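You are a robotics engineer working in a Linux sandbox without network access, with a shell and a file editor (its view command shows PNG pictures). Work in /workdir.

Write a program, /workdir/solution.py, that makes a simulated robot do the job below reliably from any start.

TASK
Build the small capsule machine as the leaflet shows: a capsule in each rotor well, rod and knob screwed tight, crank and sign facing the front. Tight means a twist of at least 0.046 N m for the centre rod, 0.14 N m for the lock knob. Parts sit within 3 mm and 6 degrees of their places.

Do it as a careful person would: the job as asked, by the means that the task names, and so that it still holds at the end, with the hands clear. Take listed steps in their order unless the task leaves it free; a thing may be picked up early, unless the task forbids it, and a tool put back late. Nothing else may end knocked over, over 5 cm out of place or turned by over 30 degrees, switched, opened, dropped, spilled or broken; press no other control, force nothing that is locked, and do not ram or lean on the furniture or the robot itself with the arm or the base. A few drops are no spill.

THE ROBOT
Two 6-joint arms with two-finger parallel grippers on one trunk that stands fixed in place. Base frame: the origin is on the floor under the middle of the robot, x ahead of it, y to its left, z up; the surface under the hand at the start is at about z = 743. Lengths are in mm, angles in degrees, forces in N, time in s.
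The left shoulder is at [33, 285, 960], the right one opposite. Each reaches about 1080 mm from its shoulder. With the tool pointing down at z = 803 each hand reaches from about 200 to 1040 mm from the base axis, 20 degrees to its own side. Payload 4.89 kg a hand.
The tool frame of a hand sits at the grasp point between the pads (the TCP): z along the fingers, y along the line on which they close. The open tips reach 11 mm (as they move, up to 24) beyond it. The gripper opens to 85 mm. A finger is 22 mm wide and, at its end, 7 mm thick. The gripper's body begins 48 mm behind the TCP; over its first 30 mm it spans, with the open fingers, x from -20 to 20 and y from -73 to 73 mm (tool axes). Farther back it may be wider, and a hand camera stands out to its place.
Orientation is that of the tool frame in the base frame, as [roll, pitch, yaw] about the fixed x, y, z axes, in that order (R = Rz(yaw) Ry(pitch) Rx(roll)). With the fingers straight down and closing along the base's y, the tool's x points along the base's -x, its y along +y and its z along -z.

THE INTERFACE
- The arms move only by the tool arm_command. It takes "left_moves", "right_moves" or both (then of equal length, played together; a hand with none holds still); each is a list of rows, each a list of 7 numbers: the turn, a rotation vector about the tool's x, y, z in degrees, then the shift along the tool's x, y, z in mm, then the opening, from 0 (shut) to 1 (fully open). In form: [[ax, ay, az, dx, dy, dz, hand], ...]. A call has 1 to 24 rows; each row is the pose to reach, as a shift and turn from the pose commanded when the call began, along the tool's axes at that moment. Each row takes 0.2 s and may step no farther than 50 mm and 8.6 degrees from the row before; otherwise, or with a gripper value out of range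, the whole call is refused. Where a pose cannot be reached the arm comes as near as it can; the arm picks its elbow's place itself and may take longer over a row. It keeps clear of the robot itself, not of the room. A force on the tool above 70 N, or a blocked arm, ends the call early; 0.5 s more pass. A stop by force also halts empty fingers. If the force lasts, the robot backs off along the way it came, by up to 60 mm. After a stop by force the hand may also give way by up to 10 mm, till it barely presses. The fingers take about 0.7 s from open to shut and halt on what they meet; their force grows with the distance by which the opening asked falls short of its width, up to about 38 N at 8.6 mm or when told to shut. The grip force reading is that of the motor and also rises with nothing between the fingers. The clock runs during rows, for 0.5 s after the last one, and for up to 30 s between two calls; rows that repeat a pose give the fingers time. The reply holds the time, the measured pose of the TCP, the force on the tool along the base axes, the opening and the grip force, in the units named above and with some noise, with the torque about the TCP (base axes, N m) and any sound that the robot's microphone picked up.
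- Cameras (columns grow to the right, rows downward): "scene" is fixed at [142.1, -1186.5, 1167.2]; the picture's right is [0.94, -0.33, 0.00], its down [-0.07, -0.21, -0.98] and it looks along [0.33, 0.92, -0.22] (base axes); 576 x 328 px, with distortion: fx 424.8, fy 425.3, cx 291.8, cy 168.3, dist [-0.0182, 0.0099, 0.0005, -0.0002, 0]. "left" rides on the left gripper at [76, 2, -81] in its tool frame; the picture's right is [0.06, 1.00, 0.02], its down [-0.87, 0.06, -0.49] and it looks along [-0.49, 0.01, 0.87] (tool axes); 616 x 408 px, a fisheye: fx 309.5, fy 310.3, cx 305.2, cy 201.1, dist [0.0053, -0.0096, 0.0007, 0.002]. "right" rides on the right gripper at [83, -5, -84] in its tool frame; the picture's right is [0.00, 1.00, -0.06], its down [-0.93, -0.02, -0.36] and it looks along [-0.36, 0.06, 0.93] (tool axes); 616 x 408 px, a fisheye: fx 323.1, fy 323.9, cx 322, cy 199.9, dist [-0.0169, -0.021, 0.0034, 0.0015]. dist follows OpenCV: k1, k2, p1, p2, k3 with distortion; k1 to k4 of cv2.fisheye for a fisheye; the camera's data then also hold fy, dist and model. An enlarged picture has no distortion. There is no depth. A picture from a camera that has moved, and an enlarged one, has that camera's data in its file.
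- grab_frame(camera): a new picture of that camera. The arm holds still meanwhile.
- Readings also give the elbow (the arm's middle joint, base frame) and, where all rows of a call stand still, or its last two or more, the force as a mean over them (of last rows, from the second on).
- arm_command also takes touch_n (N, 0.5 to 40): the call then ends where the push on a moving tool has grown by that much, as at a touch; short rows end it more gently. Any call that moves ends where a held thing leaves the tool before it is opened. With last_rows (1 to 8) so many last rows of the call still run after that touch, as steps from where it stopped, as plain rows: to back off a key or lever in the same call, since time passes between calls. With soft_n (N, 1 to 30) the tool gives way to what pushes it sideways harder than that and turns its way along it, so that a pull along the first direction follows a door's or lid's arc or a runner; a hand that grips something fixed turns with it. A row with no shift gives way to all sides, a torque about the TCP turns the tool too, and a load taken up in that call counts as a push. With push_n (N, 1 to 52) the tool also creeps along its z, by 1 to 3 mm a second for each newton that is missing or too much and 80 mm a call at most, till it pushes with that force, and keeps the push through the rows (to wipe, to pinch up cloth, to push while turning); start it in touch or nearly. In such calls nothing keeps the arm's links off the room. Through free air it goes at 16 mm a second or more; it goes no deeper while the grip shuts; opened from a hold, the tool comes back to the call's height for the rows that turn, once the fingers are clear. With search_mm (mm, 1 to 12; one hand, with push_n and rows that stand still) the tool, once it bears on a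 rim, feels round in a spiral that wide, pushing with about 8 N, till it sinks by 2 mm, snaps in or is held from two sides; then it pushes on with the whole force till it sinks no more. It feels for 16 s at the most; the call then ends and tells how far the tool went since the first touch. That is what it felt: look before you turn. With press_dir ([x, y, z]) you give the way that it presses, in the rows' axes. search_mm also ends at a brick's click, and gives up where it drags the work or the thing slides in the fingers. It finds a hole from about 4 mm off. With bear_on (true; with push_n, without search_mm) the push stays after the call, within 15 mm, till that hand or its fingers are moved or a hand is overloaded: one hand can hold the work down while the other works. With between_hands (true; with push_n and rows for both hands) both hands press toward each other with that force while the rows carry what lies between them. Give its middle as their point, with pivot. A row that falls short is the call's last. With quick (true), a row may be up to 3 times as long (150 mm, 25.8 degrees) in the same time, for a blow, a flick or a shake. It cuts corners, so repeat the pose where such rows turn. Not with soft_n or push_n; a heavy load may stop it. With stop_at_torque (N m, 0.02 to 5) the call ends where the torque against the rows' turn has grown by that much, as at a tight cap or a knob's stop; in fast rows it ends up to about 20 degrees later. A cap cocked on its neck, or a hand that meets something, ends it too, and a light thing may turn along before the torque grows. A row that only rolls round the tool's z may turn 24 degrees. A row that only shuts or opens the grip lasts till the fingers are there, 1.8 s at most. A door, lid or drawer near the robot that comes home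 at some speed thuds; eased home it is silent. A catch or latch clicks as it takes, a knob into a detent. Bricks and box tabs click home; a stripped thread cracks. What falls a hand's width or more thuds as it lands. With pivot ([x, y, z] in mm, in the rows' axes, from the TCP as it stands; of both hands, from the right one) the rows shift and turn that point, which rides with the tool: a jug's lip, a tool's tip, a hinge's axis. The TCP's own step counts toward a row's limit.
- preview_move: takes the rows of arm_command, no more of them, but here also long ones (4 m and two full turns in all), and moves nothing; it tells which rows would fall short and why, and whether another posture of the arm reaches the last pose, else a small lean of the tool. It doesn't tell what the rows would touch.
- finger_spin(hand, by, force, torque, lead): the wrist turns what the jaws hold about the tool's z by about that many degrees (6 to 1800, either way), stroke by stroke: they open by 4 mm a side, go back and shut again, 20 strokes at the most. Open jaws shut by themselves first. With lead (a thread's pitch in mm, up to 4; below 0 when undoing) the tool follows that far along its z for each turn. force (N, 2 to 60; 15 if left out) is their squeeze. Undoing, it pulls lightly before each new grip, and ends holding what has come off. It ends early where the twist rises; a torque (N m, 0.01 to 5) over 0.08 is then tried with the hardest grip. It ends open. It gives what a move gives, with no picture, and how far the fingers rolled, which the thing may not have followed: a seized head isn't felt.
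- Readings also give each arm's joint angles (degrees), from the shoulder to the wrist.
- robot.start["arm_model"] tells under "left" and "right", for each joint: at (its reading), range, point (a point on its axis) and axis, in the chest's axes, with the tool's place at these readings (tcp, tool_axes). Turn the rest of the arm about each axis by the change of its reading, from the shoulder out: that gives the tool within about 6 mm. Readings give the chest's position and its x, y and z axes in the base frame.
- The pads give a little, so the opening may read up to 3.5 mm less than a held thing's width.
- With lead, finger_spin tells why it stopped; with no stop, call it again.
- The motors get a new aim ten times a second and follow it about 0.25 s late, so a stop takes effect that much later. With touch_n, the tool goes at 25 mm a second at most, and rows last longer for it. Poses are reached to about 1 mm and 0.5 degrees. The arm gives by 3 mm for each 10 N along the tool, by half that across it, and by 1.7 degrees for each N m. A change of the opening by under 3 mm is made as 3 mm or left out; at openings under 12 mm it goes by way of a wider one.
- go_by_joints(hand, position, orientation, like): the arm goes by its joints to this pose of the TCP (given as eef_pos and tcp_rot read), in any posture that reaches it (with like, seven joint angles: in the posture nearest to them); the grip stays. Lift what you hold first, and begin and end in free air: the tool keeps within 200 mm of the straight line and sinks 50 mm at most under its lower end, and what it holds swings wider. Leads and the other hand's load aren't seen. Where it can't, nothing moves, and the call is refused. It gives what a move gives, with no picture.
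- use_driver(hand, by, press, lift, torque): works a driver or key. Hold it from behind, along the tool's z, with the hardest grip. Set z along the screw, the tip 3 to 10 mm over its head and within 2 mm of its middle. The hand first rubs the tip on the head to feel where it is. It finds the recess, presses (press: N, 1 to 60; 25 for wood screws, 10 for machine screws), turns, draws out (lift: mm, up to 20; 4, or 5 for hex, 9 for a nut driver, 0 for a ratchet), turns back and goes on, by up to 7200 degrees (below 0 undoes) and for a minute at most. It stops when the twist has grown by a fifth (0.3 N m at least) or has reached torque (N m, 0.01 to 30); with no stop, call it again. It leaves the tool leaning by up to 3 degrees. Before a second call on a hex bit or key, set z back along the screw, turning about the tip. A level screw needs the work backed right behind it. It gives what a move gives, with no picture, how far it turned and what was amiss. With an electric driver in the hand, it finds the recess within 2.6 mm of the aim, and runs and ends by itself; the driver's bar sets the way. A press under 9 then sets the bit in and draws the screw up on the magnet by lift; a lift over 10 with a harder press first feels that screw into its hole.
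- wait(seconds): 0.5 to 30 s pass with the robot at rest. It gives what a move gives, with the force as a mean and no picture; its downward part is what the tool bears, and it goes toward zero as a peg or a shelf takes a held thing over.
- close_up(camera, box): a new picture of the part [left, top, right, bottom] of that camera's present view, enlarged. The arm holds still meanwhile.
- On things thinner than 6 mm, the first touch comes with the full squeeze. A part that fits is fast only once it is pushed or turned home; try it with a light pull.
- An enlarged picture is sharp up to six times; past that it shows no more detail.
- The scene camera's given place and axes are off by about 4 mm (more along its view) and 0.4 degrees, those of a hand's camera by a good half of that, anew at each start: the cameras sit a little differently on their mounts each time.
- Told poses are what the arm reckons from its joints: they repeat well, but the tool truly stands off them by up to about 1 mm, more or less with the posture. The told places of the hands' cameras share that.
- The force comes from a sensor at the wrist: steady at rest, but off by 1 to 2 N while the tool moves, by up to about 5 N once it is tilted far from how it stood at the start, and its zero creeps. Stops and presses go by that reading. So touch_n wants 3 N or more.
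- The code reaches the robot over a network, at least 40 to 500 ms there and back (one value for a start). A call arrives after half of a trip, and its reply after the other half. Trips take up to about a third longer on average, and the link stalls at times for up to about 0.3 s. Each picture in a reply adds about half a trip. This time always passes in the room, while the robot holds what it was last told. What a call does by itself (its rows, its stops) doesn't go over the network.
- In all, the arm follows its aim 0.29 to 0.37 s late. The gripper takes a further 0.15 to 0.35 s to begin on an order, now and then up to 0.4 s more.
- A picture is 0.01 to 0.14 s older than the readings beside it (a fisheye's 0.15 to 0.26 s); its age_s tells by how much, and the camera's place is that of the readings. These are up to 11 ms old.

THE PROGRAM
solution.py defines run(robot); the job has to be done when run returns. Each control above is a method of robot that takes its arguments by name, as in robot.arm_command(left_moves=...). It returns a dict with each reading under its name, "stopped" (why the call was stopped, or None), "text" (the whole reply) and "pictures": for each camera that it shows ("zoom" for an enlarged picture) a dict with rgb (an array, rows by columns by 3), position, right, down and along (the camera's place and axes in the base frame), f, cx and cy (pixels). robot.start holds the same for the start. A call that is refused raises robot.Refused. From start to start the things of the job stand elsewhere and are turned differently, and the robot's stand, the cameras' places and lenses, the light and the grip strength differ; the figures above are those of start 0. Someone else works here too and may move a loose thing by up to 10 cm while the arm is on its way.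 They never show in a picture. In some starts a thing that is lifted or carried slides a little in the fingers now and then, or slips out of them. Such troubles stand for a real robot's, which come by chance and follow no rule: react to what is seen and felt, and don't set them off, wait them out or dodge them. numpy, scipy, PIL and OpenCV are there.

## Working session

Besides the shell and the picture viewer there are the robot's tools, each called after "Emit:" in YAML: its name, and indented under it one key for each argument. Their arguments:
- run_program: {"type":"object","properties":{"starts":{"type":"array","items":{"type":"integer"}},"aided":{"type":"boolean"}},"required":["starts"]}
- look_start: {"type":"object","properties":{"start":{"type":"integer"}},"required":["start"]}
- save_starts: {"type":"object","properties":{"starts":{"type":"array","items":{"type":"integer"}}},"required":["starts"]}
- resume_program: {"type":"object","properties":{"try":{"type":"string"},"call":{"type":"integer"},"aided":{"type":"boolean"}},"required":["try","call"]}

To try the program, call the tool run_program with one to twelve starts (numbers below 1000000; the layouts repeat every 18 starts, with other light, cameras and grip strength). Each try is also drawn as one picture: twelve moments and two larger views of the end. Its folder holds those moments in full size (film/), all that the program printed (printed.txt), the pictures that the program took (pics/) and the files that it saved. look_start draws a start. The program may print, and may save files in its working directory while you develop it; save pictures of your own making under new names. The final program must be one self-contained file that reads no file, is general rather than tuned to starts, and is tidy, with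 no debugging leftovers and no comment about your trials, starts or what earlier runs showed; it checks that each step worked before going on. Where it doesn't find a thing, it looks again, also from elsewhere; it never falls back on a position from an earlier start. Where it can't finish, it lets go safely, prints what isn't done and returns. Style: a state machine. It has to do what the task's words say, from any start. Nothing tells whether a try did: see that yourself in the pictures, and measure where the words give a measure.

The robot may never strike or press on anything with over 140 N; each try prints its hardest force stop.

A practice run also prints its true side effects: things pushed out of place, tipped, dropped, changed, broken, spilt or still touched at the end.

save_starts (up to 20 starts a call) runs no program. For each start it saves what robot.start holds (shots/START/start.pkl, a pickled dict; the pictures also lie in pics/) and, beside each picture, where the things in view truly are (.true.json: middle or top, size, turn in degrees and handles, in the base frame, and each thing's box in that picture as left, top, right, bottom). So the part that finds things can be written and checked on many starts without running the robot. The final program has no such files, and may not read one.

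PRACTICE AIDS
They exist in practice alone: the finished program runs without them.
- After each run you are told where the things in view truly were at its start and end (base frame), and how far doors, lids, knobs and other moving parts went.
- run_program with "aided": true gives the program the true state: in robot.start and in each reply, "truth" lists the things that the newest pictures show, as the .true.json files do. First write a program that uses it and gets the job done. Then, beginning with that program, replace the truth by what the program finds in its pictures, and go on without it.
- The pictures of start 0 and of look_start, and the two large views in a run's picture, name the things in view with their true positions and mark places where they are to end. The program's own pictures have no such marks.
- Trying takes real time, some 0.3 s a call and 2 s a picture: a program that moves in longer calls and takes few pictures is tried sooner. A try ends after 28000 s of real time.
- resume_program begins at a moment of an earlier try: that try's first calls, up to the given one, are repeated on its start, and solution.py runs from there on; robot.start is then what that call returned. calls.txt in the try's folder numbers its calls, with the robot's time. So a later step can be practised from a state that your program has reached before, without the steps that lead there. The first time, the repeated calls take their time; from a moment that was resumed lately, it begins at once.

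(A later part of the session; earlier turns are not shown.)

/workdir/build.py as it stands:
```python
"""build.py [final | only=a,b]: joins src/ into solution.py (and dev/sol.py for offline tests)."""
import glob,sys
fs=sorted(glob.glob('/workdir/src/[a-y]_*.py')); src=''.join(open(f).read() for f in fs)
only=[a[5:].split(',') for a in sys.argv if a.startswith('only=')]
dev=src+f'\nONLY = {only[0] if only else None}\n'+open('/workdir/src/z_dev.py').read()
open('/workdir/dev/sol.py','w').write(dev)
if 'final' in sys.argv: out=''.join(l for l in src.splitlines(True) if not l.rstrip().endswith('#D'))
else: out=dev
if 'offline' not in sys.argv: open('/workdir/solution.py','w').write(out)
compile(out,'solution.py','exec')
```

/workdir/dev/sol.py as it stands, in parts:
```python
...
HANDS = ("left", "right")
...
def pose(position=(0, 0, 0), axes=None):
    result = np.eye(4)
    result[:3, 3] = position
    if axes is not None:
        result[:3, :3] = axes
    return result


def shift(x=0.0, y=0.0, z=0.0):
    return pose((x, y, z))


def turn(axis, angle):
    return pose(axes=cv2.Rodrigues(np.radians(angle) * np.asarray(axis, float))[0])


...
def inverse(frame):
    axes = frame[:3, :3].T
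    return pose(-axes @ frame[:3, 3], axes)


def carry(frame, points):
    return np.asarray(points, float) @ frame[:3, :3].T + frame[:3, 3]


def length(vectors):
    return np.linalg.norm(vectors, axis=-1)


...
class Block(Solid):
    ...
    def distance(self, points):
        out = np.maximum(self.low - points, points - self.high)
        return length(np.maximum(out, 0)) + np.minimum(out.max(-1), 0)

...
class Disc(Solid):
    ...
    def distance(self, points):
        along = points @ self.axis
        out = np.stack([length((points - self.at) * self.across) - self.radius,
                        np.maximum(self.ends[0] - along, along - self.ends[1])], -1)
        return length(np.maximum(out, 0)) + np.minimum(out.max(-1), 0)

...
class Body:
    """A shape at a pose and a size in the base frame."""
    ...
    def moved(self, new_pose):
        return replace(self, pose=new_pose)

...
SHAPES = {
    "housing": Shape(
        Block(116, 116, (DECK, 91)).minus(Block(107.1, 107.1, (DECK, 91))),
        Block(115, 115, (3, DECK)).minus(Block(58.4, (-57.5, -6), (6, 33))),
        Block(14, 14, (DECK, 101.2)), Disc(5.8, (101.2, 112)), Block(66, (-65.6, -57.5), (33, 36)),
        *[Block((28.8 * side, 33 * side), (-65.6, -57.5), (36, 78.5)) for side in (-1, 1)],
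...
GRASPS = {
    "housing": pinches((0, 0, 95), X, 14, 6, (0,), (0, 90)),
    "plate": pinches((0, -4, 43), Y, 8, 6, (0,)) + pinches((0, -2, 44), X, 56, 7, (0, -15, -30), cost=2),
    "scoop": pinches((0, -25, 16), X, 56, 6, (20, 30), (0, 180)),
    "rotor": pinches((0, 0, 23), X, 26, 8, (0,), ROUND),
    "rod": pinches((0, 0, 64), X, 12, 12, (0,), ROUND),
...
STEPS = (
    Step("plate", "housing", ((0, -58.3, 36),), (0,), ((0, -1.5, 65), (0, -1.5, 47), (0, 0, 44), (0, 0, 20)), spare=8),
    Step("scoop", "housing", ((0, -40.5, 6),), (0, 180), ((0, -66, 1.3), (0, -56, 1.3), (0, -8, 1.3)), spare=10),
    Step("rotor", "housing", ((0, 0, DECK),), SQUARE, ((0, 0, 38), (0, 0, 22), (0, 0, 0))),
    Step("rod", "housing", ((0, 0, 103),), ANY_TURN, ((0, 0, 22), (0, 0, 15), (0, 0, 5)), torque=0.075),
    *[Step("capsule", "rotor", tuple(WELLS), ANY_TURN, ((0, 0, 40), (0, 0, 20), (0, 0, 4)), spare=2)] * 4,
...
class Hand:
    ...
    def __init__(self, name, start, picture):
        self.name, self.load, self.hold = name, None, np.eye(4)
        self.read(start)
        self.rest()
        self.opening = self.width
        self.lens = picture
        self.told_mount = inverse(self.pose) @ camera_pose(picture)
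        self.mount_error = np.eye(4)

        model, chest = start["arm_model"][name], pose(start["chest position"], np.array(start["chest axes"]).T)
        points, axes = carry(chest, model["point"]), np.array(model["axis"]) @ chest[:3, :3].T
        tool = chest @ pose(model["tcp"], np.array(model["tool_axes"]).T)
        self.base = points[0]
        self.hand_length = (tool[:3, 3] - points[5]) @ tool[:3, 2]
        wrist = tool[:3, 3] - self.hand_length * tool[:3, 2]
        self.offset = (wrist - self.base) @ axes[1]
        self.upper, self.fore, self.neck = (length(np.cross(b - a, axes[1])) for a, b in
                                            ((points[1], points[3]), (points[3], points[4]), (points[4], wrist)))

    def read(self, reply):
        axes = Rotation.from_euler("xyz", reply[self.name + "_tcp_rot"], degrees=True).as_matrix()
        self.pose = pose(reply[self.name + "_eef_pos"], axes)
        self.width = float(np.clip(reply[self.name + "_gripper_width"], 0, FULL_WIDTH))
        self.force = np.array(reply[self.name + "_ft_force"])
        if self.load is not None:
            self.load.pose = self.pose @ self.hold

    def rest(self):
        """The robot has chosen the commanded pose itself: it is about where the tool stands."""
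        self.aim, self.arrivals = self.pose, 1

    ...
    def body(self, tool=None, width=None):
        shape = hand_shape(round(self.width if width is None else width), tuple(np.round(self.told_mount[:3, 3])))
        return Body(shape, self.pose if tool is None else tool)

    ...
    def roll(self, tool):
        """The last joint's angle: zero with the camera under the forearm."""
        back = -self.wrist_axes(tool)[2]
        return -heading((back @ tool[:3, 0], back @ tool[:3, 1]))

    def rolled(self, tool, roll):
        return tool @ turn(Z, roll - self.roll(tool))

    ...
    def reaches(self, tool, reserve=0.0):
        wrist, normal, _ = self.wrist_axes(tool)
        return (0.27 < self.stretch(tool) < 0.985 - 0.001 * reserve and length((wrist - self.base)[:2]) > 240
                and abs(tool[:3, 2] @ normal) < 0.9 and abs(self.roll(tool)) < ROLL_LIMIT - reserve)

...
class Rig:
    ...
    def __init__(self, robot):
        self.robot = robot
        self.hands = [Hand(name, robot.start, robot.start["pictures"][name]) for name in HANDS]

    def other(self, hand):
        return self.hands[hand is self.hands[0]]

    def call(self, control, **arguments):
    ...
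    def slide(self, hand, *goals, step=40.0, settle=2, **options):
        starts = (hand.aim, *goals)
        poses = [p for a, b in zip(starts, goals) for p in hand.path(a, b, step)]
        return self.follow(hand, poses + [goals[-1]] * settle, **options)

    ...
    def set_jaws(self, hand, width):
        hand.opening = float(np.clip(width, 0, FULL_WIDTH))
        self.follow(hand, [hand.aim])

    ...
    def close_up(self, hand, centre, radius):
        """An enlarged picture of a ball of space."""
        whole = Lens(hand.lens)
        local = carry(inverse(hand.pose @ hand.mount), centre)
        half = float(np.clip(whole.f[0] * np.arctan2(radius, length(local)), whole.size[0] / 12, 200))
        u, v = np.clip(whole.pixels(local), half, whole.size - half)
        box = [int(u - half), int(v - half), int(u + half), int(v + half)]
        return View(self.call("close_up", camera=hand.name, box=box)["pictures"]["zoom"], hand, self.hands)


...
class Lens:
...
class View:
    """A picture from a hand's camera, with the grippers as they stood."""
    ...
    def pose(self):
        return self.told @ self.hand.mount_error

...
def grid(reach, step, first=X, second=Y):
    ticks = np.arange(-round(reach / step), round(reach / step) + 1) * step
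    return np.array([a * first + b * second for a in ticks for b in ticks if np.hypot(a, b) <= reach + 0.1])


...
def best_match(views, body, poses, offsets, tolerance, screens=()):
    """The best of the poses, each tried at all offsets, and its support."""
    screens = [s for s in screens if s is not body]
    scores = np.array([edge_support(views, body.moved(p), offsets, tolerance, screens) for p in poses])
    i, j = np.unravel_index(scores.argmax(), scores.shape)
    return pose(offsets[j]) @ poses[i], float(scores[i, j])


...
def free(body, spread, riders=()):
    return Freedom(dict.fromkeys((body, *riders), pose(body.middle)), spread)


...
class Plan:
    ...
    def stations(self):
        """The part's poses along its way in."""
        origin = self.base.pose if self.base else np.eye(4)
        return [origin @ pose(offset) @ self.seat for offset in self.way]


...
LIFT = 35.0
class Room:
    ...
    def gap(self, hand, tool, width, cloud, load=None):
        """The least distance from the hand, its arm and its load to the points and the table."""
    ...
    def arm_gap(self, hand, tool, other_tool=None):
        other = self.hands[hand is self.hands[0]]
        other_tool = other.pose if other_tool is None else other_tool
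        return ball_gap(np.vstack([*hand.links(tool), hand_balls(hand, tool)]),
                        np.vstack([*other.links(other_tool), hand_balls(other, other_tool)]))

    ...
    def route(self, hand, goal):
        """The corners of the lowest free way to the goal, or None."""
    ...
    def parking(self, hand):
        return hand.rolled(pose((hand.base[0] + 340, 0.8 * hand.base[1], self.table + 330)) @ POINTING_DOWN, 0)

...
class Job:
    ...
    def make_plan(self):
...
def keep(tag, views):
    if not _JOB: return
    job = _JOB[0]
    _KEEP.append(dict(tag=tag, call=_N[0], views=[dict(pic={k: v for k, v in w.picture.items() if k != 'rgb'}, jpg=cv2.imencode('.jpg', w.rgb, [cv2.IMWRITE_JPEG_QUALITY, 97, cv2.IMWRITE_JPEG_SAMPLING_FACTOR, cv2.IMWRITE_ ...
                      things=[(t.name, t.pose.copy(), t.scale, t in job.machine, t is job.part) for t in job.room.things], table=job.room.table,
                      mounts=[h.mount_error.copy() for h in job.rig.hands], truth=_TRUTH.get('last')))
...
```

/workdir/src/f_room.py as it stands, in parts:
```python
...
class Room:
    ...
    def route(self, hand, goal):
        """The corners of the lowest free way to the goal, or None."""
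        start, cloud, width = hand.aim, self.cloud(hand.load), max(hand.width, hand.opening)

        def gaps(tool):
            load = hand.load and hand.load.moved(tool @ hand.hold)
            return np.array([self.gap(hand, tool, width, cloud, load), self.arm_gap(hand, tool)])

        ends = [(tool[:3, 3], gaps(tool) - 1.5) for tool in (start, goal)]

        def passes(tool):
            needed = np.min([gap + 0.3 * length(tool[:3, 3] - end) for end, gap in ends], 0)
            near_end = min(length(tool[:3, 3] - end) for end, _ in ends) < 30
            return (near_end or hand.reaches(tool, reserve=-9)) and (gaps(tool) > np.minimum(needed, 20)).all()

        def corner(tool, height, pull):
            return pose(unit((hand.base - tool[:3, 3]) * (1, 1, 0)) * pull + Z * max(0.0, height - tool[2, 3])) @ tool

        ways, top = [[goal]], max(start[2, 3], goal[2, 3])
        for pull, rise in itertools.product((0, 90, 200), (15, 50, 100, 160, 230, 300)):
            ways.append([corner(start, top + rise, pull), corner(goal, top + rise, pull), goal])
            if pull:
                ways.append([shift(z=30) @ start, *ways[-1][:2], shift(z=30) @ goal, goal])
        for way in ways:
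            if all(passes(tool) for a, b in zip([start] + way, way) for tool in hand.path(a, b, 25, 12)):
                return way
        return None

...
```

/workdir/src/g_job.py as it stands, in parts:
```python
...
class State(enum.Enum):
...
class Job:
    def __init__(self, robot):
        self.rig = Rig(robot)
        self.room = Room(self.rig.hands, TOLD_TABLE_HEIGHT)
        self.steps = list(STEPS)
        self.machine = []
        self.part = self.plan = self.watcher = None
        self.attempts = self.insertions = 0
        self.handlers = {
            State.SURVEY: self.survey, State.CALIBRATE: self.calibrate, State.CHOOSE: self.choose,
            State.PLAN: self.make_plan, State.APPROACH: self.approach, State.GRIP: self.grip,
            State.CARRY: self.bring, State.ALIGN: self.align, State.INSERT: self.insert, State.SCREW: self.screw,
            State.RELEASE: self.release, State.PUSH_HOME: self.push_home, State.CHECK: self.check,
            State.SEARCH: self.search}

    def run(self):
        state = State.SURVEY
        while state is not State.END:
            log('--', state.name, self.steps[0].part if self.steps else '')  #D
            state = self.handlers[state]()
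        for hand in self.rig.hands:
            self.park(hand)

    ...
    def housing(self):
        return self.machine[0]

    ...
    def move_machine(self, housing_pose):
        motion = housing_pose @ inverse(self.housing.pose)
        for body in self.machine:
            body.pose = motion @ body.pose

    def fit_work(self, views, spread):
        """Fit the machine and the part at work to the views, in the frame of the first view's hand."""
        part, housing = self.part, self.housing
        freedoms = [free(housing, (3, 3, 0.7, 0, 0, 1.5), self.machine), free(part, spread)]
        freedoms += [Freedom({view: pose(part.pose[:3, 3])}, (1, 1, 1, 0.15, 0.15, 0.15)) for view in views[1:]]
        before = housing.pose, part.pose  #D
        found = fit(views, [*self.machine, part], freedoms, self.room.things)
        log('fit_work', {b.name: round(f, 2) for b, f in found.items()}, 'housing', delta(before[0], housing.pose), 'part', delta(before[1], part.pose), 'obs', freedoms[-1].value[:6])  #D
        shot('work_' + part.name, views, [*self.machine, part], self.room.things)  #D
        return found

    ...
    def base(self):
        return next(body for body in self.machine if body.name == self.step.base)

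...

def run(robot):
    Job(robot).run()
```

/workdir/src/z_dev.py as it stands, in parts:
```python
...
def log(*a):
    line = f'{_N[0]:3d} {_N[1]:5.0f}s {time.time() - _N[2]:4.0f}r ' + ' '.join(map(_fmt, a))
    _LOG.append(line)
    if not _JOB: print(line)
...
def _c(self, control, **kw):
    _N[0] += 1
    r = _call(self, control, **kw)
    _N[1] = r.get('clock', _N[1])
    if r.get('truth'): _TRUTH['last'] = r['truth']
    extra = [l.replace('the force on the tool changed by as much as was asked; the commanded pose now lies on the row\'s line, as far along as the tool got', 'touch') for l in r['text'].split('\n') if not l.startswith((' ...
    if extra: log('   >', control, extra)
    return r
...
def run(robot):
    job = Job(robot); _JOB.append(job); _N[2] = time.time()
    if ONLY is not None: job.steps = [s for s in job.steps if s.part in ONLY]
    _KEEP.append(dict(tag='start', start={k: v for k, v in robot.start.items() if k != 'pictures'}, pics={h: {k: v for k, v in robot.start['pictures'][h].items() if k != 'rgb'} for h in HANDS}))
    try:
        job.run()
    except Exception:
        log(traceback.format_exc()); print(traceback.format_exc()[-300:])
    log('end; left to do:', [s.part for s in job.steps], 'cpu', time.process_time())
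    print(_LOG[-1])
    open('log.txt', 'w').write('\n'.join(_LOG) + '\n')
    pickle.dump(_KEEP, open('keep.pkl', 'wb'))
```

```bash
cd /workdir && cut -c1-240 runs/008_start12/log.txt | grep -v "^ *[0-9]* *[0-9]*s *[0-9]*r -- " | head -90
```

```text
 30    54s   37r calib 0.843 0.981 [581.28 23.30 735.14] ([-0.30 -3.05 -2.50 -0.20 0.17 0.29] [1.42 -2.96 3.65 -0.17 -0.10 -0.18])
 30    54s   37r plan right 8 0.000 17.9 [0.00 0.00 19.63]
 36    72s   47r hover 0.607 0.702 [0.22 0.87 0.21 -0.00 0.28 0.21]
 39    79s   51r grip 7.9 7.9 [0.19 0.23 -0.22 -0.20 -0.12 -0.09] [1.10 0.20 0.00]
 44    91s   63r fit_work {housing:0.770 plate:0.620} housing [0.04 -0.54 -0.39 -0.00 0.00 -0.01] part [-0.13 -0.26 -1.65 -0.10 -0.26 0.88] obs [-0.03 0.20 -1.80 -0.12 0.11 0.04]
 47    94s   67r fit_work {housing:0.700 plate:0.540} housing [-0.08 0.26 0.36 -0.00 0.00 -0.02] part [-0.20 0.56 0.10 0.11 0.11 -0.70] obs [-1.40 1.03 -0.61 -0.11 -0.47 -0.22]
 48    99s   71r insert 0.470 [0.40 -0.13 0.47 0.02 -0.15 0.27] [0.00 0.00 -0.20]
 52   103s   75r fit_work {housing:0.710 plate:0.660} housing [0.14 -0.19 0.21 -0.00 0.00 -0.15] part [-0.82 -0.53 0.17 -0.18 -0.09 0.29] obs [-0.12 0.61 -0.91 -0.11 0.11 -0.21]
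 52   103s   75r SEATED plate [-0.81 -0.35 -0.05 -0.18 -0.09 0.44]
 52   103s   75r plan right 56 2.0 73.0 [0.00 -9.85 1.28]
 55   112s   80r hover 0.612 0.912 [0.14 -0.20 0.37 -0.00 -0.00 0.22]
 58   119s   84r grip 55.2 55.0 [-0.24 -0.64 -0.08 0.01 0.20 0.02] [-0.10 -0.30 -0.10]
 62   125s   90r fit_work {housing:0.690 plate:0.510 scoop:0.790} housing [-0.13 -0.10 -0.45 0.00 -0.00 0.41] part [-0.10 -1.12 -0.24 -0.45 0.00 0.18] obs [-0.80 0.98 -1.12 0.03 -0.07 -0.03]
 65   128s   94r fit_work {housing:0.730 plate:0.510 scoop:0.760} housing [0.45 0.66 -0.40 -0.00 0.00 0.10] part [0.10 -0.20 0.36 -0.62 -0.11 0.08] obs [0.72 -1.28 -1.65 -0.03 -0.10 -0.05]
 66   134s   98r insert -0.421 [-0.21 -0.42 0.09 -0.27 0.17 -0.21] [-0.40 -0.30 -0.80]
 70   145s  104r    > arm_command (stopped in row 15 (right hand): touch)
 70   145s  104r push [2.97 -0.29 -0.81 0.02 0.14 0.04] -3.1
 73   147s  107r fit_work {housing:0.620 plate:0.440 scoop:0.910} housing [0.25 0.06 0.14 0.00 -0.00 -0.09] part [-0.01 0.52 0.56 -1.61 -0.12 -0.01] obs [-1.16 0.16 -0.75 0.24 -0.04 0.04]
 73   147s  107r SEATED scoop [0.18 0.58 0.41 -1.61 -0.12 0.09]
 73   147s  107r plan left 26 0.000 43.5 [0.00 0.00 0.00]
 76   155s  112r hover 0.613 0.964 [0.21 -0.37 0.01 -0.00 -0.00 0.26]
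 79   163s  116r grip 25.6 25.5 [-0.44 -0.19 -0.87 -0.10 0.10 -0.04] [0.60 0.00 0.40]
 83   169s  123r fit_work {housing:0.880 plate:0.410 scoop:0.680 rotor:0.930} housing [-0.32 1.12 0.01 0.00 -0.00 -0.06] part [-0.08 -0.05 0.07 -0.18 -0.13 -0.08] obs [0.07 -0.56 -1.87 -0.27 -0.01 -0.01]
 86   172s  127r fit_work {housing:0.870 plate:0.430 scoop:0.740 rotor:0.950} housing [-0.04 -0.19 -0.07 0.00 -0.00 0.02] part [-0.12 0.20 -0.19 0.11 0.04 0.02] obs [-0.23 -0.71 -1.85 -0.24 -0.02 -0.04]
 87   177s  130r insert 1.227 [-0.10 0.26 1.23 -0.08 0.01 0.21] [0.90 0.90 -0.40]
 91   180s  135r fit_work {housing:0.860 plate:0.390 scoop:0.620 rotor:0.960} housing [0.15 0.31 0.18 0.00 -0.00 -0.00] part [0.14 -0.10 0.13 -0.03 -0.04 0.16] obs [0.11 -0.92 -1.71 -0.25 -0.05 -0.00]
 91   180s  135r SEATED rotor [-0.17 0.05 -0.05 -0.03 -0.04 0.17]
 91   180s  135r plan left 12 0.000 29.8 [0.00 0.00 4.91]
 94   186s  139r hover 0.433 0.812 [-0.51 0.67 -0.20 -0.00 -0.00 -5.62]
 97   194s  143r grip 11.5 11.8 [-0.62 0.13 0.37 -0.00 -0.10 -0.02] [-0.40 1.10 -1.00]
101   199s  149r fit_work {housing:0.860 plate:0.500 scoop:0.300 rotor:0.970 rod:0.660} housing [0.02 -0.00 0.17 -0.00 -0.00 -0.03] part [0.10 -1.20 -1.10 -0.09 0.10 0.00] obs [0.27 -0.58 -1.81 -0.17 0.12 -0.02]
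104   202s  153r fit_work {housing:0.860 plate:0.470 scoop:0.350 rotor:0.970 rod:0.640} housing [0.11 0.09 -0.08 -0.00 -0.00 -0.00] part [-0.19 0.21 -0.20 0.16 -0.02 0.00] obs [0.33 -0.73 -1.90 -0.17 0.13 -0.02]
105   205s  156r insert -0.661 [0.04 0.63 -0.66 0.07 -0.02 -0.08] [-1.50 2.40 -1.80]
106   271s  225r    > finger_spin (fingers rolled: 1040.0 strokes: 7)
107   343s  301r    > finger_spin (fingers rolled: 786.0 strokes: 7 stopped: the twist at the wrist rose to the torque asked for)
111   347s  305r fit_work {housing:0.160 plate:0.220 scoop:0.190 rotor:0.360 rod:0.780} housing [-0.45 0.60 0.31 0.00 0.00 0.45] part [0.58 -0.21 -0.34 -0.22 0.07 -0.03] obs [1.16 0.09 0.05 -0.20 -0.17 -0.02]
111   347s  305r SEATED rod [-0.11 0.09 -0.66 -0.22 0.07 -0.48]
111   347s  306r plan left 28 0.000 45.5 [0.00 0.00 3.93]
114   356s  311r hover 0.637 0.958 [-0.37 -0.64 -0.40 -0.00 0.00 8.00]
117   363s  315r grip 27.1 27.5 [0.32 -0.32 -0.40 0.20 -0.00 -0.30] [-0.10 0.10 -0.40]
121   369s  322r fit_work {housing:0.140 plate:0.180 scoop:0.200 rotor:0.590 rod:0.810 capsule:0.600} housing [-0.23 -0.37 -0.17 0.00 -0.00 0.63] part [0.14 -0.98 -1.39 -0.00 0.00 0.00] obs [-0.05 -0.75 -1.14 -0.23 0.04 0.01]
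124   373s  326r fit_work {housing:0.160 plate:0.240 scoop:0.190 rotor:0.580 rod:0.600 capsule:0.600} housing [0.13 -0.28 0.01 0.00 -0.00 0.94] part [-0.15 0.77 0.87 -0.00 -0.00 0.00] obs [-0.25 -0.83 -1.18 -0.22 0.05 -0.01]
125   377s  329r    > arm_command (stopped in row 8 (left hand): touch)
125   377s  329r insert 6.2 [-0.56 -0.05 6.21 0.18 -0.28 0.02] [0.00 0.20 -0.20]
126   394s  354r    > arm_command (the left tool went since the first touch: [-0.2, -0.6, -0.4])
126   394s  354r search 5.5 [-0.92 -0.18 5.51 -0.21 -0.17 0.63] [1.40 7.80 9.50]
129   396s  358r fit_work {housing:0.160 plate:0.220 scoop:0.220 rotor:0.590 rod:0.680 capsule:0.620} housing [-0.03 -0.09 0.05 -0.00 -0.00 0.53] part [0.70 0.45 0.95 -0.01 -0.00 0.00] obs [-0.07 -0.43 -1.12 -0.17 0.03 0.01]
132   400s  362r fit_work {housing:0.150 plate:0.250 scoop:0.230 rotor:0.630 rod:0.650 capsule:0.690} housing [0.27 -0.12 -0.19 -0.00 -0.00 0.14] part [-0.35 0.18 -0.02 -0.00 0.00 -0.00] obs [-0.35 -0.86 -1.26 -0.19 0.04 -0.05]
133   404s  364r    > arm_command (stopped in row 8 (left hand): touch)
133   404s  364r insert 7.0 [-0.69 -0.30 6.98 -0.11 0.21 0.16] [0.80 -0.20 -0.30]
134   422s  390r    > arm_command (the left tool went since the first touch: [0.3, 0.5, -0.6])
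134   422s  390r search 6.4 [0.00 -0.91 6.38 -0.82 -0.12 0.46] [3.50 5.60 7.90]
137   423s  394r fit_work {housing:0.160 plate:0.240 scoop:0.210 rotor:0.600 rod:0.660 capsule:0.650} housing [0.37 0.08 0.17 -0.00 -0.00 0.49] part [-0.29 -0.35 -0.27 -0.01 0.01 -0.00] obs [0.33 -0.62 -1.41 -0.17 0.03 -0.08]
140   427s  398r fit_work {housing:0.150 plate:0.230 scoop:0.250 rotor:0.620 rod:0.630 capsule:0.670} housing [-0.36 -0.24 -0.19 0.00 -0.00 0.74] part [0.40 -0.39 -0.95 -0.00 -0.00 0.00] obs [-0.25 -0.66 -1.36 -0.18 0.07 -0.03]
141   431s  400r    > arm_command (stopped in row 8 (left hand): touch)
141   431s  400r insert 5.5 [0.36 -0.14 5.48 -0.20 -0.08 0.13] [-0.50 0.70 0.40]
142   449s  426r    > arm_command (the left tool went since the first touch: [-0.2, -0.4, -0.1])
142   449s  426r search 5.4 [-0.20 0.11 5.38 -0.13 0.21 0.83] [1.40 1.20 5.20]
146   453s  433r fit_work {housing:0.150 plate:0.230 scoop:0.210 rotor:0.600 rod:0.850 capsule:0.130} housing [0.41 0.33 0.41 -0.00 0.00 0.29] part [0.09 -0.37 -1.43 0.01 0.00 -0.00] obs [0.66 -0.40 -1.32 -0.13 -0.04 -0.10]
146   453s  433r SEATED capsule [0.65 -0.04 -1.84 0.01 0.00 -0.29]
146   453s  434r plan left 28 0.000 45.5 [0.00 0.00 3.93]
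150   465s  441r hover 0.528 0.917 [-0.55 0.36 -0.47 -0.00 -0.00 -5.98]
153   473s  445r grip 27.1 27.5 [-0.22 0.21 -0.47 0.10 -0.20 -0.18] [-0.10 -0.20 -0.60]
157   479s  453r fit_work {housing:0.140 plate:0.110 scoop:0.000 rotor:0.590 rod:0.650 capsule:0.770} housing [-0.36 -0.04 -0.38 -0.00 -0.00 0.35] part [-0.11 -0.66 -0.10 0.00 -0.00 0.00] obs [-0.06 -0.51 -1.09 -0.13 0.09 -0.02]
160   483s  457r fit_work {housing:0.180 plate:0.160 scoop:0.000 rotor:0.580 rod:0.570 capsule:0.790} housing [0.15 0.07 0.01 -0.00 -0.00 -0.30] part [-0.33 0.66 0.16 0.00 -0.01 -0.00] obs [0.01 -0.66 -1.13 -0.12 0.06 0.07]
161   487s  460r    > arm_command (stopped in row 8 (left hand): touch)
161   487s  460r insert 7.4 [-0.28 0.10 7.43 0.08 0.06 -0.13] [0.10 0.10 0.70]
162   504s  486r    > arm_command (the left tool went since the first touch: [0.1, -0.3, -0.3])
162   504s  486r search 7.1 [-0.55 0.57 7.13 0.18 0.35 -1.23] [3.60 -0.90 7.80]
165   506s  490r fit_work {housing:0.140 plate:0.170 scoop:0.000 rotor:0.600 rod:0.670 capsule:0.730} housing [-0.23 -0.35 -0.07 -0.00 -0.00 0.70] part [0.13 -0.46 0.00 0.00 0.00 -0.00] obs [-0.36 -0.64 -1.12 -0.14 0.09 0.02]
168   510s  494r fit_work {housing:0.160 plate:0.120 scoop:0.000 rotor:0.600 rod:0.580 capsule:0.760} housing [-0.37 0.18 -0.27 -0.00 -0.00 -0.40] part [-0.26 0.07 -0.53 -0.00 0.00 -0.00] obs [-0.32 -0.29 -1.22 -0.10 0.09 -0.04]
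169   514s  496r    > arm_command (stopped in row 8 (left hand): touch)
169   514s  496r insert 7.0 [-0.18 0.40 7.04 0.08 -0.04 -0.13] [1.00 0.50 0.40]
170   531s  524r    > arm_command (the left tool went since the first touch: [2.1, -0.4, -7.7] stopped in row 2 (left hand): it sank and bears again, or is held from two sides; the commanded pose is now the measured one)
170   531s  524r search -0.652 [-2.53 0.95 -0.65 -0.12 0.56 -1.03] [-0.20 0.60 0.40]
174   535s  530r fit_work {housing:0.130 plate:0.160 scoop:0.200 rotor:0.160 rod:0.170 capsule:0.790} housing [-0.09 -0.07 0.09 -0.00 -0.00 0.11] part [-3.71 -1.27 2.22 0.00 0.02 0.01] obs [-0.66 -0.19 0.80 0.03 -0.05 -0.02]
174   535s  530r SEATED capsule [-3.84 -1.17 2.14 0.00 0.02 -0.10]
174   535s  531r plan left 28 0.000 45.5 [0.00 0.00 3.93]
177   545s  536r hover 0.611 0.957 [-0.62 0.48 -0.51 -0.00 0.00 -2.01]
180   552s  540r grip 27.1 27.5 [-0.60 0.08 0.39 0.20 -0.00 -0.21] [0.50 0.10 -0.40]
182   560s  548r Traceback (most recent call last):
  File "solution.py", line 1424, in run
    job.run()
    ~~~~~~~^^
  File "solution.py", line 1066, in run
    state = self.handlers[state]()
  File "solution.py", line 1266, in bring
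    self.travel(hand, self.plan.stations()[0] @ inverse(hand.hold))
    ~~~~~~~~~~~^^^^^^^^^^^^^^^^^^^^^^^^^^^^^^^^^^^^^^^^^^^^^^^^^^^^
  File "solution.py", line 1087, in travel
```

View /workdir/start0/pics/000_scene.png

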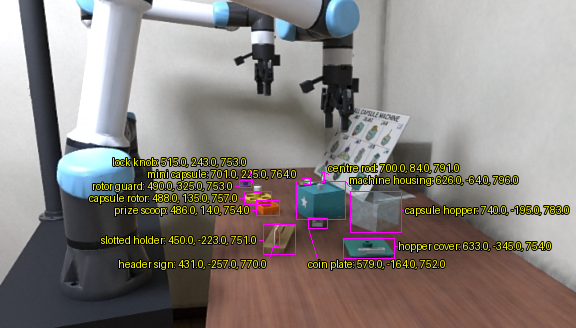

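```bash
cd /workdir/dev && cat > ld.py <<'EOF'
"""Rebuild a Job from a run's keep.pkl."""
from sol import *
import glob
class R:
    Refused=Exception
def load(run):
    d=glob.glob(f'/workdir/runs/{run}*')[0]
    return pickle.load(open(d+'/keep.pkl','rb'))
def job_at(K,e):
    r=R(); s=K[0]
    r.start=dict(s['start']); r.start['pictures']={h:dict(p,rgb=np.zeros((408,616,3),np.uint8) if 'shape' not in p else np.zeros(p['shape'],np.uint8)) for h,p in s['pics'].items()}
    job=Job(r); job.room.table=e['table']; job.room.things=[]; job.machine=[]
    for n,p,sc,m,ispart in e['things']:
        b=Body(SHAPES[n],p.copy(),sc,n); job.room.things.append(b)
        if m: job.machine.append(b)
        if ispart: job.part=b
    job.machine.sort(key=lambda b:b.name!='housing')
    for h,m in zip(job.rig.hands,e['mounts']): h.mount_error=m
    views=[]
    for v in e['views']:
        for h,(p,w) in zip(job.rig.hands,v['hands']): h.pose=h.aim=p; h.width=h.opening=w
        views.append(View(dict(v['pic'],rgb=cv2.imdecode(v['jpg'],1)),job.rig.hands[HANDS.index(v['hand'])],job.rig.hands))
    return job,views
EOF
cat > t1.py <<'EOF'
from ld import *
for s in (0,7,1,2,3):
    st=pickle.load(open(f'/workdir/shots/{s}/start.pkl','rb')); print(s,{k:v['rgb'].shape for k,v in st['pictures'].items()},[k for k in st if 'head' in k])
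K=load('008_start7'); print([e['tag'] for e in K])
job,views=job_at(K,K[-1])
job.steps=job.steps[1:]
job.make_plan(); plan=job.plan; h=plan.hand; part=job.part
hold=plan.hold(part.scale); tool=shift(z=LIFT)@part.pose@inverse(hold)
h.pose=h.aim=tool; h.load=part; h.hold=hold; h.width=51.9; h.opening=0; part.pose=tool@hold
goal=plan.stations()[0]@inverse(hold)
o=job.rig.other(h); o.pose=o.aim=job.room.parking(o)
print(job.room.route(h,goal))
cloud=job.room.cloud(part)
for t in (tool,goal): print(job.room.gap(h,t,52,cloud,part.moved(t@hold)),job.room.arm_gap(h,t),h.reaches(t),h.roll(t),t[:3,3])
EOF
python3 t1.py; tail -5 ../runs/008_start7/calls.txt | cut -c1-300
```

```text
0 {'scene': (328, 576, 3), 'right': (408, 616, 3), 'left': (408, 616, 3)} []
7 {'scene': (328, 576, 3), 'right': (408, 616, 3), 'left': (408, 616, 3)} ['head pan, tilt']
1 {'scene': (328, 576, 3), 'right': (408, 616, 3), 'left': (408, 616, 3)} []
2 {'scene': (328, 576, 3), 'right': (408, 616, 3), 'left': (408, 616, 3)} []
3 {'scene': (328, 576, 3), 'right': (408, 616, 3), 'left': (408, 616, 3)} []
['start', 'survey', 'truth', 'calib', 'hover_plate', 'align_plate', 'align_plate', 'check_plate', 'hover_scoop']
  0     0s    0r plan left 56 2.0 68.8 [0.00 -11.26 1.18]
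None
30 429.39818872021715 True -23.131887039881864 [479.45 279.86 805.34]
5.68843387122763 56.740043642293216 True -127.21544201683095 [ 558.68 -182.88  776.09]
55 105.1 s arm_command
56 108.2 s arm_command
57 110.5 s arm_command
58 112.2 s arm_command
59 118.4 s arm_command
```

```bash
cd /workdir/dev && cat >> t1.py <<'EOF'
room=job.room
for z in (0,10,25,50,75,100,150,200):
    t=shift(z=z)@goal
    print(z,h.body(t,52).distance(cloud,30),part.moved(t@hold).distance(cloud,30),room.gap(h,t,52,cloud,part.moved(t@hold)),room.arm_gap(h,t),h.reaches(t,-9))
for s in range(36):
    st=pickle.load(open(f'/workdir/shots/{s}/start.pkl','rb')); print(s,np.round(st['pictures']['scene']['position']),st.get('head pan, tilt'),st['chest position'],np.round(carry(pose(st['chest position']),st['arm_model']['left']['point'][0])))
EOF
python3 t1.py | tail -44
```

```text
0 26.631004194280962 6.445949965844594 5.68843387122763 56.740043642293216 True
10 29.528577781770665 6.258789305597656 6.258789305597656 53.063624920910684 True
25 30 2.655885728635943 2.655885728635943 48.574907220902475 True
50 30 -0.575883313647921 -0.575883313647921 44.07712434492612 True
75 30 7.723198010156911 7.723198010156911 36.9288885438182 True
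100 30 27.436235252804757 27.436235252804757 31.664179554106937 True
150 30 30 30 33.07218371546236 True
200 30 30 30 48.27269868732529 True
0 [  142. -1186.  1167.] None [0.1, 0.0, 960.1] [ 60. 420. 960.]
1 [ 260. -792. 1218.] None [0.1, -0.0, 960.0] [ 60. 420. 960.]
2 [-182. -610. 1306.] None [0.1, -0.1, 959.9] [ 60. 420. 960.]
3 [ -32. -949. 1151.] None [-0.1, -0.1, 959.9] [ 60. 420. 960.]
4 [ -92. -788. 1180.] None [-0.1, 0.0, 959.9] [ 60. 420. 960.]
5 [ -64. -871. 1291.] None [0.0, 0.1, 959.9] [ 60. 420. 960.]
6 [   28. -1149.  1251.] None [0.0, -0.0, 960.0] [ 60. 420. 960.]
7 [ -10.   -5. 1499.] [-3.6, 51.8] [0.0, 0.1, 960.0] [ 60. 420. 960.]
8 [  -71. -1289.  1200.] None [-0.1, 0.1, 960.1] [ 60. 420. 960.]
9 [  33. -835. 1193.] None [-0.1, -0.2, 960.0] [ 60. 420. 960.]
10 [-133. -913. 1469.] None [-0.1, 0.1, 960.1] [ 60. 420. 960.]
11 [   6. -904. 1245.] None [-0.0, 0.1, 959.9] [ 60. 420. 960.]
12 [ 399. -941. 1267.] None [-0.0, -0.1, 960.0] [ 60. 420. 960.]
13 [   94. -1050.  1392.] None [0.0, -0.0, 960.0] [ 60. 420. 960.]
14 [-232. -993. 1375.] None [-0.0, -0.0, 959.9] [ 60. 420. 960.]
15 [   20. -1225.  1465.] None [0.0, -0.0, 960.1] [ 60. 420. 960.]
16 [  -30. -1312.  1411.] None [-0.0, -0.1, 960.0] [ 60. 420. 960.]
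17 [  21. -541. 1249.] None [0.1, -0.0, 960.0] [ 60. 420. 960.]
18 [ 232. -844. 1150.] None [-0.2, 0.1, 959.9] [ 60. 420. 960.]
19 [ 108. -721. 1231.] None [-0.0, -0.1, 960.1] [ 60. 420. 960.]
20 [ -59. -819. 1087.] None [-0.2, 0.0, 960.2] [ 60. 420. 960.]
21 [  19. -985. 1105.] None [0.1, -0.1, 960.0] [ 60. 420. 960.]
22 [  105. -1277.  1325.] None [-0.0, -0.1, 960.0] [ 60. 420. 960.]
23 [ -82. -865. 1265.] None [-0.2, 0.1, 959.9] [ 60. 420. 960.]
24 [  68. -733. 1334.] None [-0.1, -0.1, 959.9] [ 60. 420. 960.]
25 [-2148.  -362.  1969.] None [0.0, -0.1, 959.9] [ 60. 420. 960.]
26 [  -7. -877. 1305.] None [0.2, 0.2, 960.0] [ 60. 420. 960.]
27 [ -270. -1004.  1312.] None [-0.1, -0.1, 960.0] [ 60. 420. 960.]
28 [ -36.  770. 1262.] None [0.0, -0.1, 960.0] [ 60. 420. 960.]
29 [  -1. -897. 1250.] None [-0.1, -0.0, 960.1] [ 60. 420. 960.]
30 [ 220. -933. 1180.] None [0.0, -0.0, 959.8] [ 60. 420. 960.]
31 [ 311. -761. 1312.] None [0.0, -0.0, 960.0] [ 60. 420. 960.]
32 [   30. -1137.  1409.] None [0.1, -0.0, 960.1] [ 60. 420. 960.]
33 [   4. -834. 1329.] None [0.1, -0.1, 959.9] [ 60. 420. 960.]
34 [  140. -1025.  1295.] None [-0.0, -0.1, 960.0] [ 60. 420. 960.]
35 [ 122. -623. 1247.] None [-0.0, -0.0, 959.9] [ 60. 420. 960.]
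```

```bash
cd /workdir && python3 - <<'EOF'
import re
def sub(f,a,b,n=1):
    s=open(f).read(); assert a in s,(f,a); open(f,'w').write(s.replace(a,b,n))
sub('src/f_room.py','''        def passes(tool):
            needed = np.min([gap + 0.3 * length(tool[:3, 3] - end) for end, gap in ends], 0)
            near_end = min(length(tool[:3, 3] - end) for end, _ in ends) < 30
            return (near_end or hand.reaches(tool, reserve=-9)) and (gaps(tool) > np.minimum(needed, 20)).all()
''','''        def passes(tool, margin):
            needed = np.min([gap + margin / 70 * length(tool[:3, 3] - end) for end, gap in ends], 0)
            near_end = min(length(tool[:3, 3] - end) for end, _ in ends) < 30
            return (near_end or hand.reaches(tool, reserve=-9)) and (gaps(tool) > np.minimum(needed, margin)).all()
''')
sub('src/f_room.py','''        for way in ways:
            if all(passes(tool) for''','''        for margin, way in itertools.product((20, 8, 2), ways):
            if all(passes(tool, margin) for''')
sub('src/b_parts.py','((0, -66, 1.3), (0, -56, 1.3)','((0, -86, 5), (0, -56, 1.3)')
sub('src/g_job.py','''        state = State.SURVEY
        while state is not State.END:
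            log('--', state.name, self.steps[0].part if self.steps else '')  #D
            state = self.handlers[state]()
''','''        while self.state is not State.END:
            mark(self)  #D
            self.state = self.handlers[self.state]()
''')
sub('src/g_job.py','''        self.steps = list(STEPS)
''','''        self.state, self.steps = State.SURVEY, list(STEPS)
''')
sub('src/g_job.py','''        part, housing = self.part, self.housing
        freedoms = [free(housing''','''        part, housing = self.part, self.housing
        if self.state is State.CHECK and self.step.torque:
            for span, step, reach in ((44, 4, 9), (3, 1, 3)):
                turns = [housing.pose @ turn(Z, angle) for angle in range(-span, span + 1, step)]
                self.move_machine(best_match(views, housing, turns, grid(reach, reach / 3), reach / 3, self.room.things)[0])
            part.pose = self.plan.base.pose @ self.plan.seat
        freedoms = [free(housing''')
sub('src/z_dev.py','''def run(robot):
    job = Job(robot); _JOB.append(job); _N[2] = time.time()
''','''import io
_STATES = []
def _named(job):
    d = {('shape', k): v for k, v in SHAPES.items()}; d['robot'] = job.rig.robot; d['job'] = job
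    d.update({('step', i): v for i, v in enumerate(STEPS)}); d.update({('state', v.name): v for v in State})
    d.update({('grasp', k, i): g for k, v in GRASPS.items() for i, g in enumerate(v)})
    d.update({('class', k): v for k, v in globals().items() if isinstance(v, type) and v.__module__ == Job.__module__})
    return d
def mark(job):
    log('--', job.state.name, job.steps[0].part if job.steps else '')
    if not _JOB: return
    ids = {id(v): k for k, v in _named(job).items()}; f = io.BytesIO()
    class P(pickle.Pickler):
        def persistent_id(self, o): return 'view' if isinstance(o, View) else ids.get(id(o))
    P(f).dump({k: v for k, v in job.__dict__.items() if k != 'handlers'}); _STATES.append((_N[0], job.state.name, f.getvalue()))
def restore(job, blob):
    named = _named(job)
    class U(pickle.Unpickler):
        def persistent_load(self, k): return named.get(k)
    job.__dict__.update(U(io.BytesIO(blob)).load())
def run(robot):
    job = Job(robot); _JOB.append(job); _N[2] = time.time()
''')
sub('src/z_dev.py','''    job = Job(robot); _JOB.append(job); _N[2] = time.time()
''','''    if RESUME:
        import base64, zlib, types
        first, _N[0], blob = pickle.loads(zlib.decompress(base64.b64decode(RESUME)))
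        start = dict(first['start'], pictures={h: dict(p, rgb=np.zeros((408, 616, 3), np.uint8)) for h, p in first['pics'].items()})
        job = Job(types.SimpleNamespace(start=start)); job.rig.robot = robot; restore(job, blob); _KEEP.append(first)
    else:
        job = Job(robot)
        _KEEP.append(dict(tag='start', start={k: v for k, v in robot.start.items() if k != 'pictures'}, pics={h: {k: v for k, v in robot.start['pictures'][h].items() if k != 'rgb'} for h in HANDS}))
    _JOB.append(job); _N[2] = time.time()
''')
s=open('src/z_dev.py').read()
i=s.rindex("    _KEEP.append(dict(tag='start'"); j=s.index('\n',i)+1; s=s[:i]+s[j:]
s=s.replace("pickle.dump(_KEEP, open('keep.pkl', 'wb'))","pickle.dump(_KEEP, open('keep.pkl', 'wb')); pickle.dump(_STATES, open('states.pkl', 'wb'))").replace("'taken'))","'taken', 'head pan'))")
open('src/z_dev.py','w').write(s)
sub('src/c_arm.py','self.lens = picture','self.lens = Lens(picture)')
sub('src/c_arm.py','whole = Lens(hand.lens)','whole = hand.lens')
open('build.py','w').write('''"""build.py [final | offline | only=a,b | resume=RUNDIR:CALL | extra=FILE]: joins src/ into solution.py (and dev/sol.py)."""
import glob,sys,pickle,zlib,base64
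fs=sorted(glob.glob('/workdir/src/[a-y]_*.py')); src=''.join(open(f).read() for f in fs)
opt=dict(a.split('=') for a in sys.argv if '=' in a); resume=None
if 'resume' in opt:
    d,n=opt['resume'].split(':'); d=glob.glob(f'/workdir/runs/{d}*')[0]
    st=[s for s in pickle.load(open(d+'/states.pkl','rb')) if s[0]==int(n)][0]; print('resume',d,st[:2])
    resume=base64.b64encode(zlib.compress(pickle.dumps((pickle.load(open(d+'/keep.pkl','rb'))[0],st[0],st[2])))).decode()
dev=src+f"\\nONLY = {opt['only'].split(',') if 'only' in opt else None}\\nRESUME = {resume!r}\\n"+open('/workdir/src/z_dev.py').read()
open('/workdir/dev/sol.py','w').write(dev)
if 'extra' in opt: dev+=open(opt['extra']).read()
if 'final' in sys.argv: out=''.join(l for l in src.splitlines(True) if not l.rstrip().endswith('#D'))
else: out=dev
if 'offline' not in sys.argv: open('/workdir/solution.py','w').write(out)
compile(out,'solution.py','exec')
''')
open('dev/ed.py','w').write('''def sub(f,a,b,n=1):
    f='/workdir/src/'+[x for x in __import__('os').listdir('/workdir/src') if x.startswith(f)][0]
    s=open(f).read(); assert a in s,(f,a); open(f,'w').write(s.replace(a,b,n))
''')
EOF
cat > dev/x_screw.py <<'EOF'

def _screw(self):
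    rig, hand = self.rig, self.plan.hand
    hand.load = None
    for _ in range(4):
        reply = rig.call("finger_spin", hand=hand.name, by=1800, force=20, torque=0.03, lead=1.0)
        hand.rest(); hand.opening = hand.width
        log('spin', hand.pose[:3, 3], hand.roll(hand.pose), hand.width, reply[hand.name + '_ft_torque'])
        if reply["stopped"]: break
    rig.slide(hand, hand.rolled(hand.aim, -100))
    rig.set_jaws(hand, 0)
    r = rig.call('wait', seconds=0.5); t0 = r[hand.name + '_ft_torque'][2]; log('zero', r[hand.name + '_ft_torque'], hand.force, hand.width)
    for i in range(60):
        rows = [[0, 0, 0, 0, 0, 0, 0]] * 3 + [[0, 0, 2, 0, 0, 0, 0]] * 3
        r = rig.call('arm_command', **{hand.name + '_moves': rows}, push_n=12)
        hand.rest()
        log('turn', hand.roll(hand.pose), r[hand.name + '_ft_torque'], hand.force, hand.pose[:3, 3], hand.width)
        if abs(r[hand.name + '_ft_torque'][2] - t0) > self.step.torque * 1.3: break
    return State.RELEASE
Job.screw = _screw
EOF
python3 build.py extra=dev/x_screw.py
```

```text
(no output)
```

Emit:
run_program:
  starts: [12,7]
  aided: true

```text
start 12: the program ran to its end; ended at 1009 s after 346 calls; force stops 0; side effects: none; picture: runs/009_start12/film.png
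truly, at the start (base frame, mm): machine housing middle [577.0, 23.0, 791.0], turned -93.0 degrees; prize scoop middle [446.0, -13.0, 747.0], turned 106.0 degrees; coin plate middle [505.0, -452.0, 745.0], turned 41.0 degrees; capsule rotor middle [380.0, 149.0, 750.0], turned -14.0 degrees; mini capsule middle [477.0, 266.0, 749.0], turned 112.0 degrees; mini capsule middle [550.0, 262.0, 758.0], turned -159.0 degrees; mini capsule middle [542.0, 226.0, 758.0], turned 175.0 degrees; mini capsule middle [534.0, 189.0, 758.0], turned -65.0 degrees; rotor guard middle [414.0, 344.0, 746.0], turned -129.0 degrees; capsule hopper middle [609.0, -139.0, 777.0], turned -148.0 degrees; hopper cover middle [809.0, -288.0, 747.0], turned 84.0 degrees; header sign middle [507.0, -259.0, 764.0], turned 131.0 degrees; centre rod middle [526.0, 153.0, 786.0], turned 69.0 degrees; lock knob middle [362.0, 382.0, 746.0], turned 147.0 degrees; leaflet middle [726.0, 401.0, 875.0], turned -68.0 degrees; capsule holder middle [543.0, 231.0, 744.0], turned -103.0 degrees
truly, at the end (base frame, mm): machine housing middle [575.0, 24.0, 791.0], turned -97.0 degrees; prize scoop middle [537.0, 29.0, 752.0], turned 83.0 degrees; coin plate middle [511.0, 32.0, 797.0], turned -97.0 degrees; capsule rotor middle [579.0, 23.0, 834.0], turned -7.0 degrees; mini capsule middle [548.0, 27.0, 833.0], turned 84.0 degrees; mini capsule middle [582.0, 54.0, 833.0], turned -172.0 degrees; mini capsule middle [609.0, 20.0, 833.0], turned 118.0 degrees; mini capsule middle [576.0, -7.0, 833.0], turned -91.0 degrees; rotor guard middle [579.0, 23.0, 859.0], turned -166.0 degrees; capsule hopper middle [579.0, 23.0, 861.0], turned -98.0 degrees; hopper cover middle [578.0, 23.0, 908.0], turned -97.0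 degrees; header sign middle [620.0, 18.0, 931.0], turned -97.0 degrees; centre rod middle [579.0, 23.0, 884.0], turned -56.0 degrees; lock knob middle [579.0, 23.0, 929.0], turned 5.0 degrees; slotted holder middle [480.0, -228.0, 744.0], turned -49.0 degrees; capsule holder middle [543.0, 232.0, 744.0], turned -103.0 degrees
346  1009s 1443r end; left to do: () cpu 34.8

start 7: the program ran to its end; ended at 803 s after 360 calls; force stops 0; side effects: wr knob on the floor; picture: runs/009_start7/film.png
truly, at the start (base frame, mm): machine housing middle [579.0, -63.0, 790.0], turned -10.0 degrees; prize scoop middle [506.0, 289.0, 749.0], turned 109.0 degrees; coin plate middle [420.0, -366.0, 747.0], turned 98.0 degrees; capsule rotor middle [476.0, 64.0, 752.0], turned -134.0 degrees; mini capsule middle [686.0, 196.0, 759.0], turned -67.0 degrees; mini capsule middle [691.0, 161.0, 759.0], turned -9.0 degrees; mini capsule middle [695.0, 126.0, 759.0], turned 134.0 degrees; mini capsule middle [700.0, 91.0, 759.0], turned -124.0 degrees; rotor guard middle [408.0, -100.0, 747.0], turned 26.0 degrees; capsule hopper middle [743.0, -164.0, 777.0], turned -90.0 degrees; hopper cover middle [623.0, -438.0, 748.0], turned -45.0 degrees; header sign middle [476.0, -266.0, 765.0], turned 97.0 degrees; centre rod middle [704.0, 56.0, 785.0], turned -13.0 degrees; lock knob middle [632.0, 244.0, 748.0], turned -105.0 degrees; capsule holder middle [695.0, 131.0, 745.0], turned -83.0 degrees; slotted holder middle [471.0, -227.0, 745.0], turned -83.0 degrees
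truly, at the end (base frame, mm): machine housing middle [583.0, -56.0, 790.0], turned -14.0 degrees; prize scoop middle [574.0, -93.0, 754.0], turned 166.0 degrees; coin plate middle [569.0, -115.0, 795.0], turned -14.0 degrees; capsule rotor middle [584.0, -53.0, 831.0], turned -104.0 degrees; mini capsule middle [556.0, -46.0, 830.0], turned -52.0 degrees; mini capsule middle [591.0, -24.0, 830.0], turned -48.0 degrees; mini capsule middle [612.0, -59.0, 830.0], turned 166.0 degrees; mini capsule middle [578.0, -80.0, 830.0], turned -119.0 degrees; rotor guard middle [586.0, -52.0, 854.0], turned 17.0 degrees; capsule hopper middle [585.0, -52.0, 856.0], turned -104.0 degrees; hopper cover middle [602.0, -57.0, 904.0], turned -104.0 degrees; header sign middle [476.0, -266.0, 765.0], turned 97.0 degrees; centre rod middle [431.0, 25.0, 744.0], turned 64.0 degrees; lock knob middle [648.0, 320.0, 8.0], turned 65.0 degrees; slotted holder middle [471.0, -227.0, 745.0], turned -83.0 degrees; capsule holder middle [694.0, 132.0, 745.0], turned -83.0 degrees
 last):
  File "solution.py", line 1456, in run
    job.run()
    ~~~~~~~^^
  File "solution.py", line 1065, in run
    self.state = self.handlers[self.state]()
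                 ~~~~~~~~~~~~~~~~~~~~~~~~~^^
  File "solution.py", line 1353, in search
    raise Trouble("lost")
<run_path>.Trouble: lost

360   802s 1244r end; left to do: (sign) cpu 36.5
```

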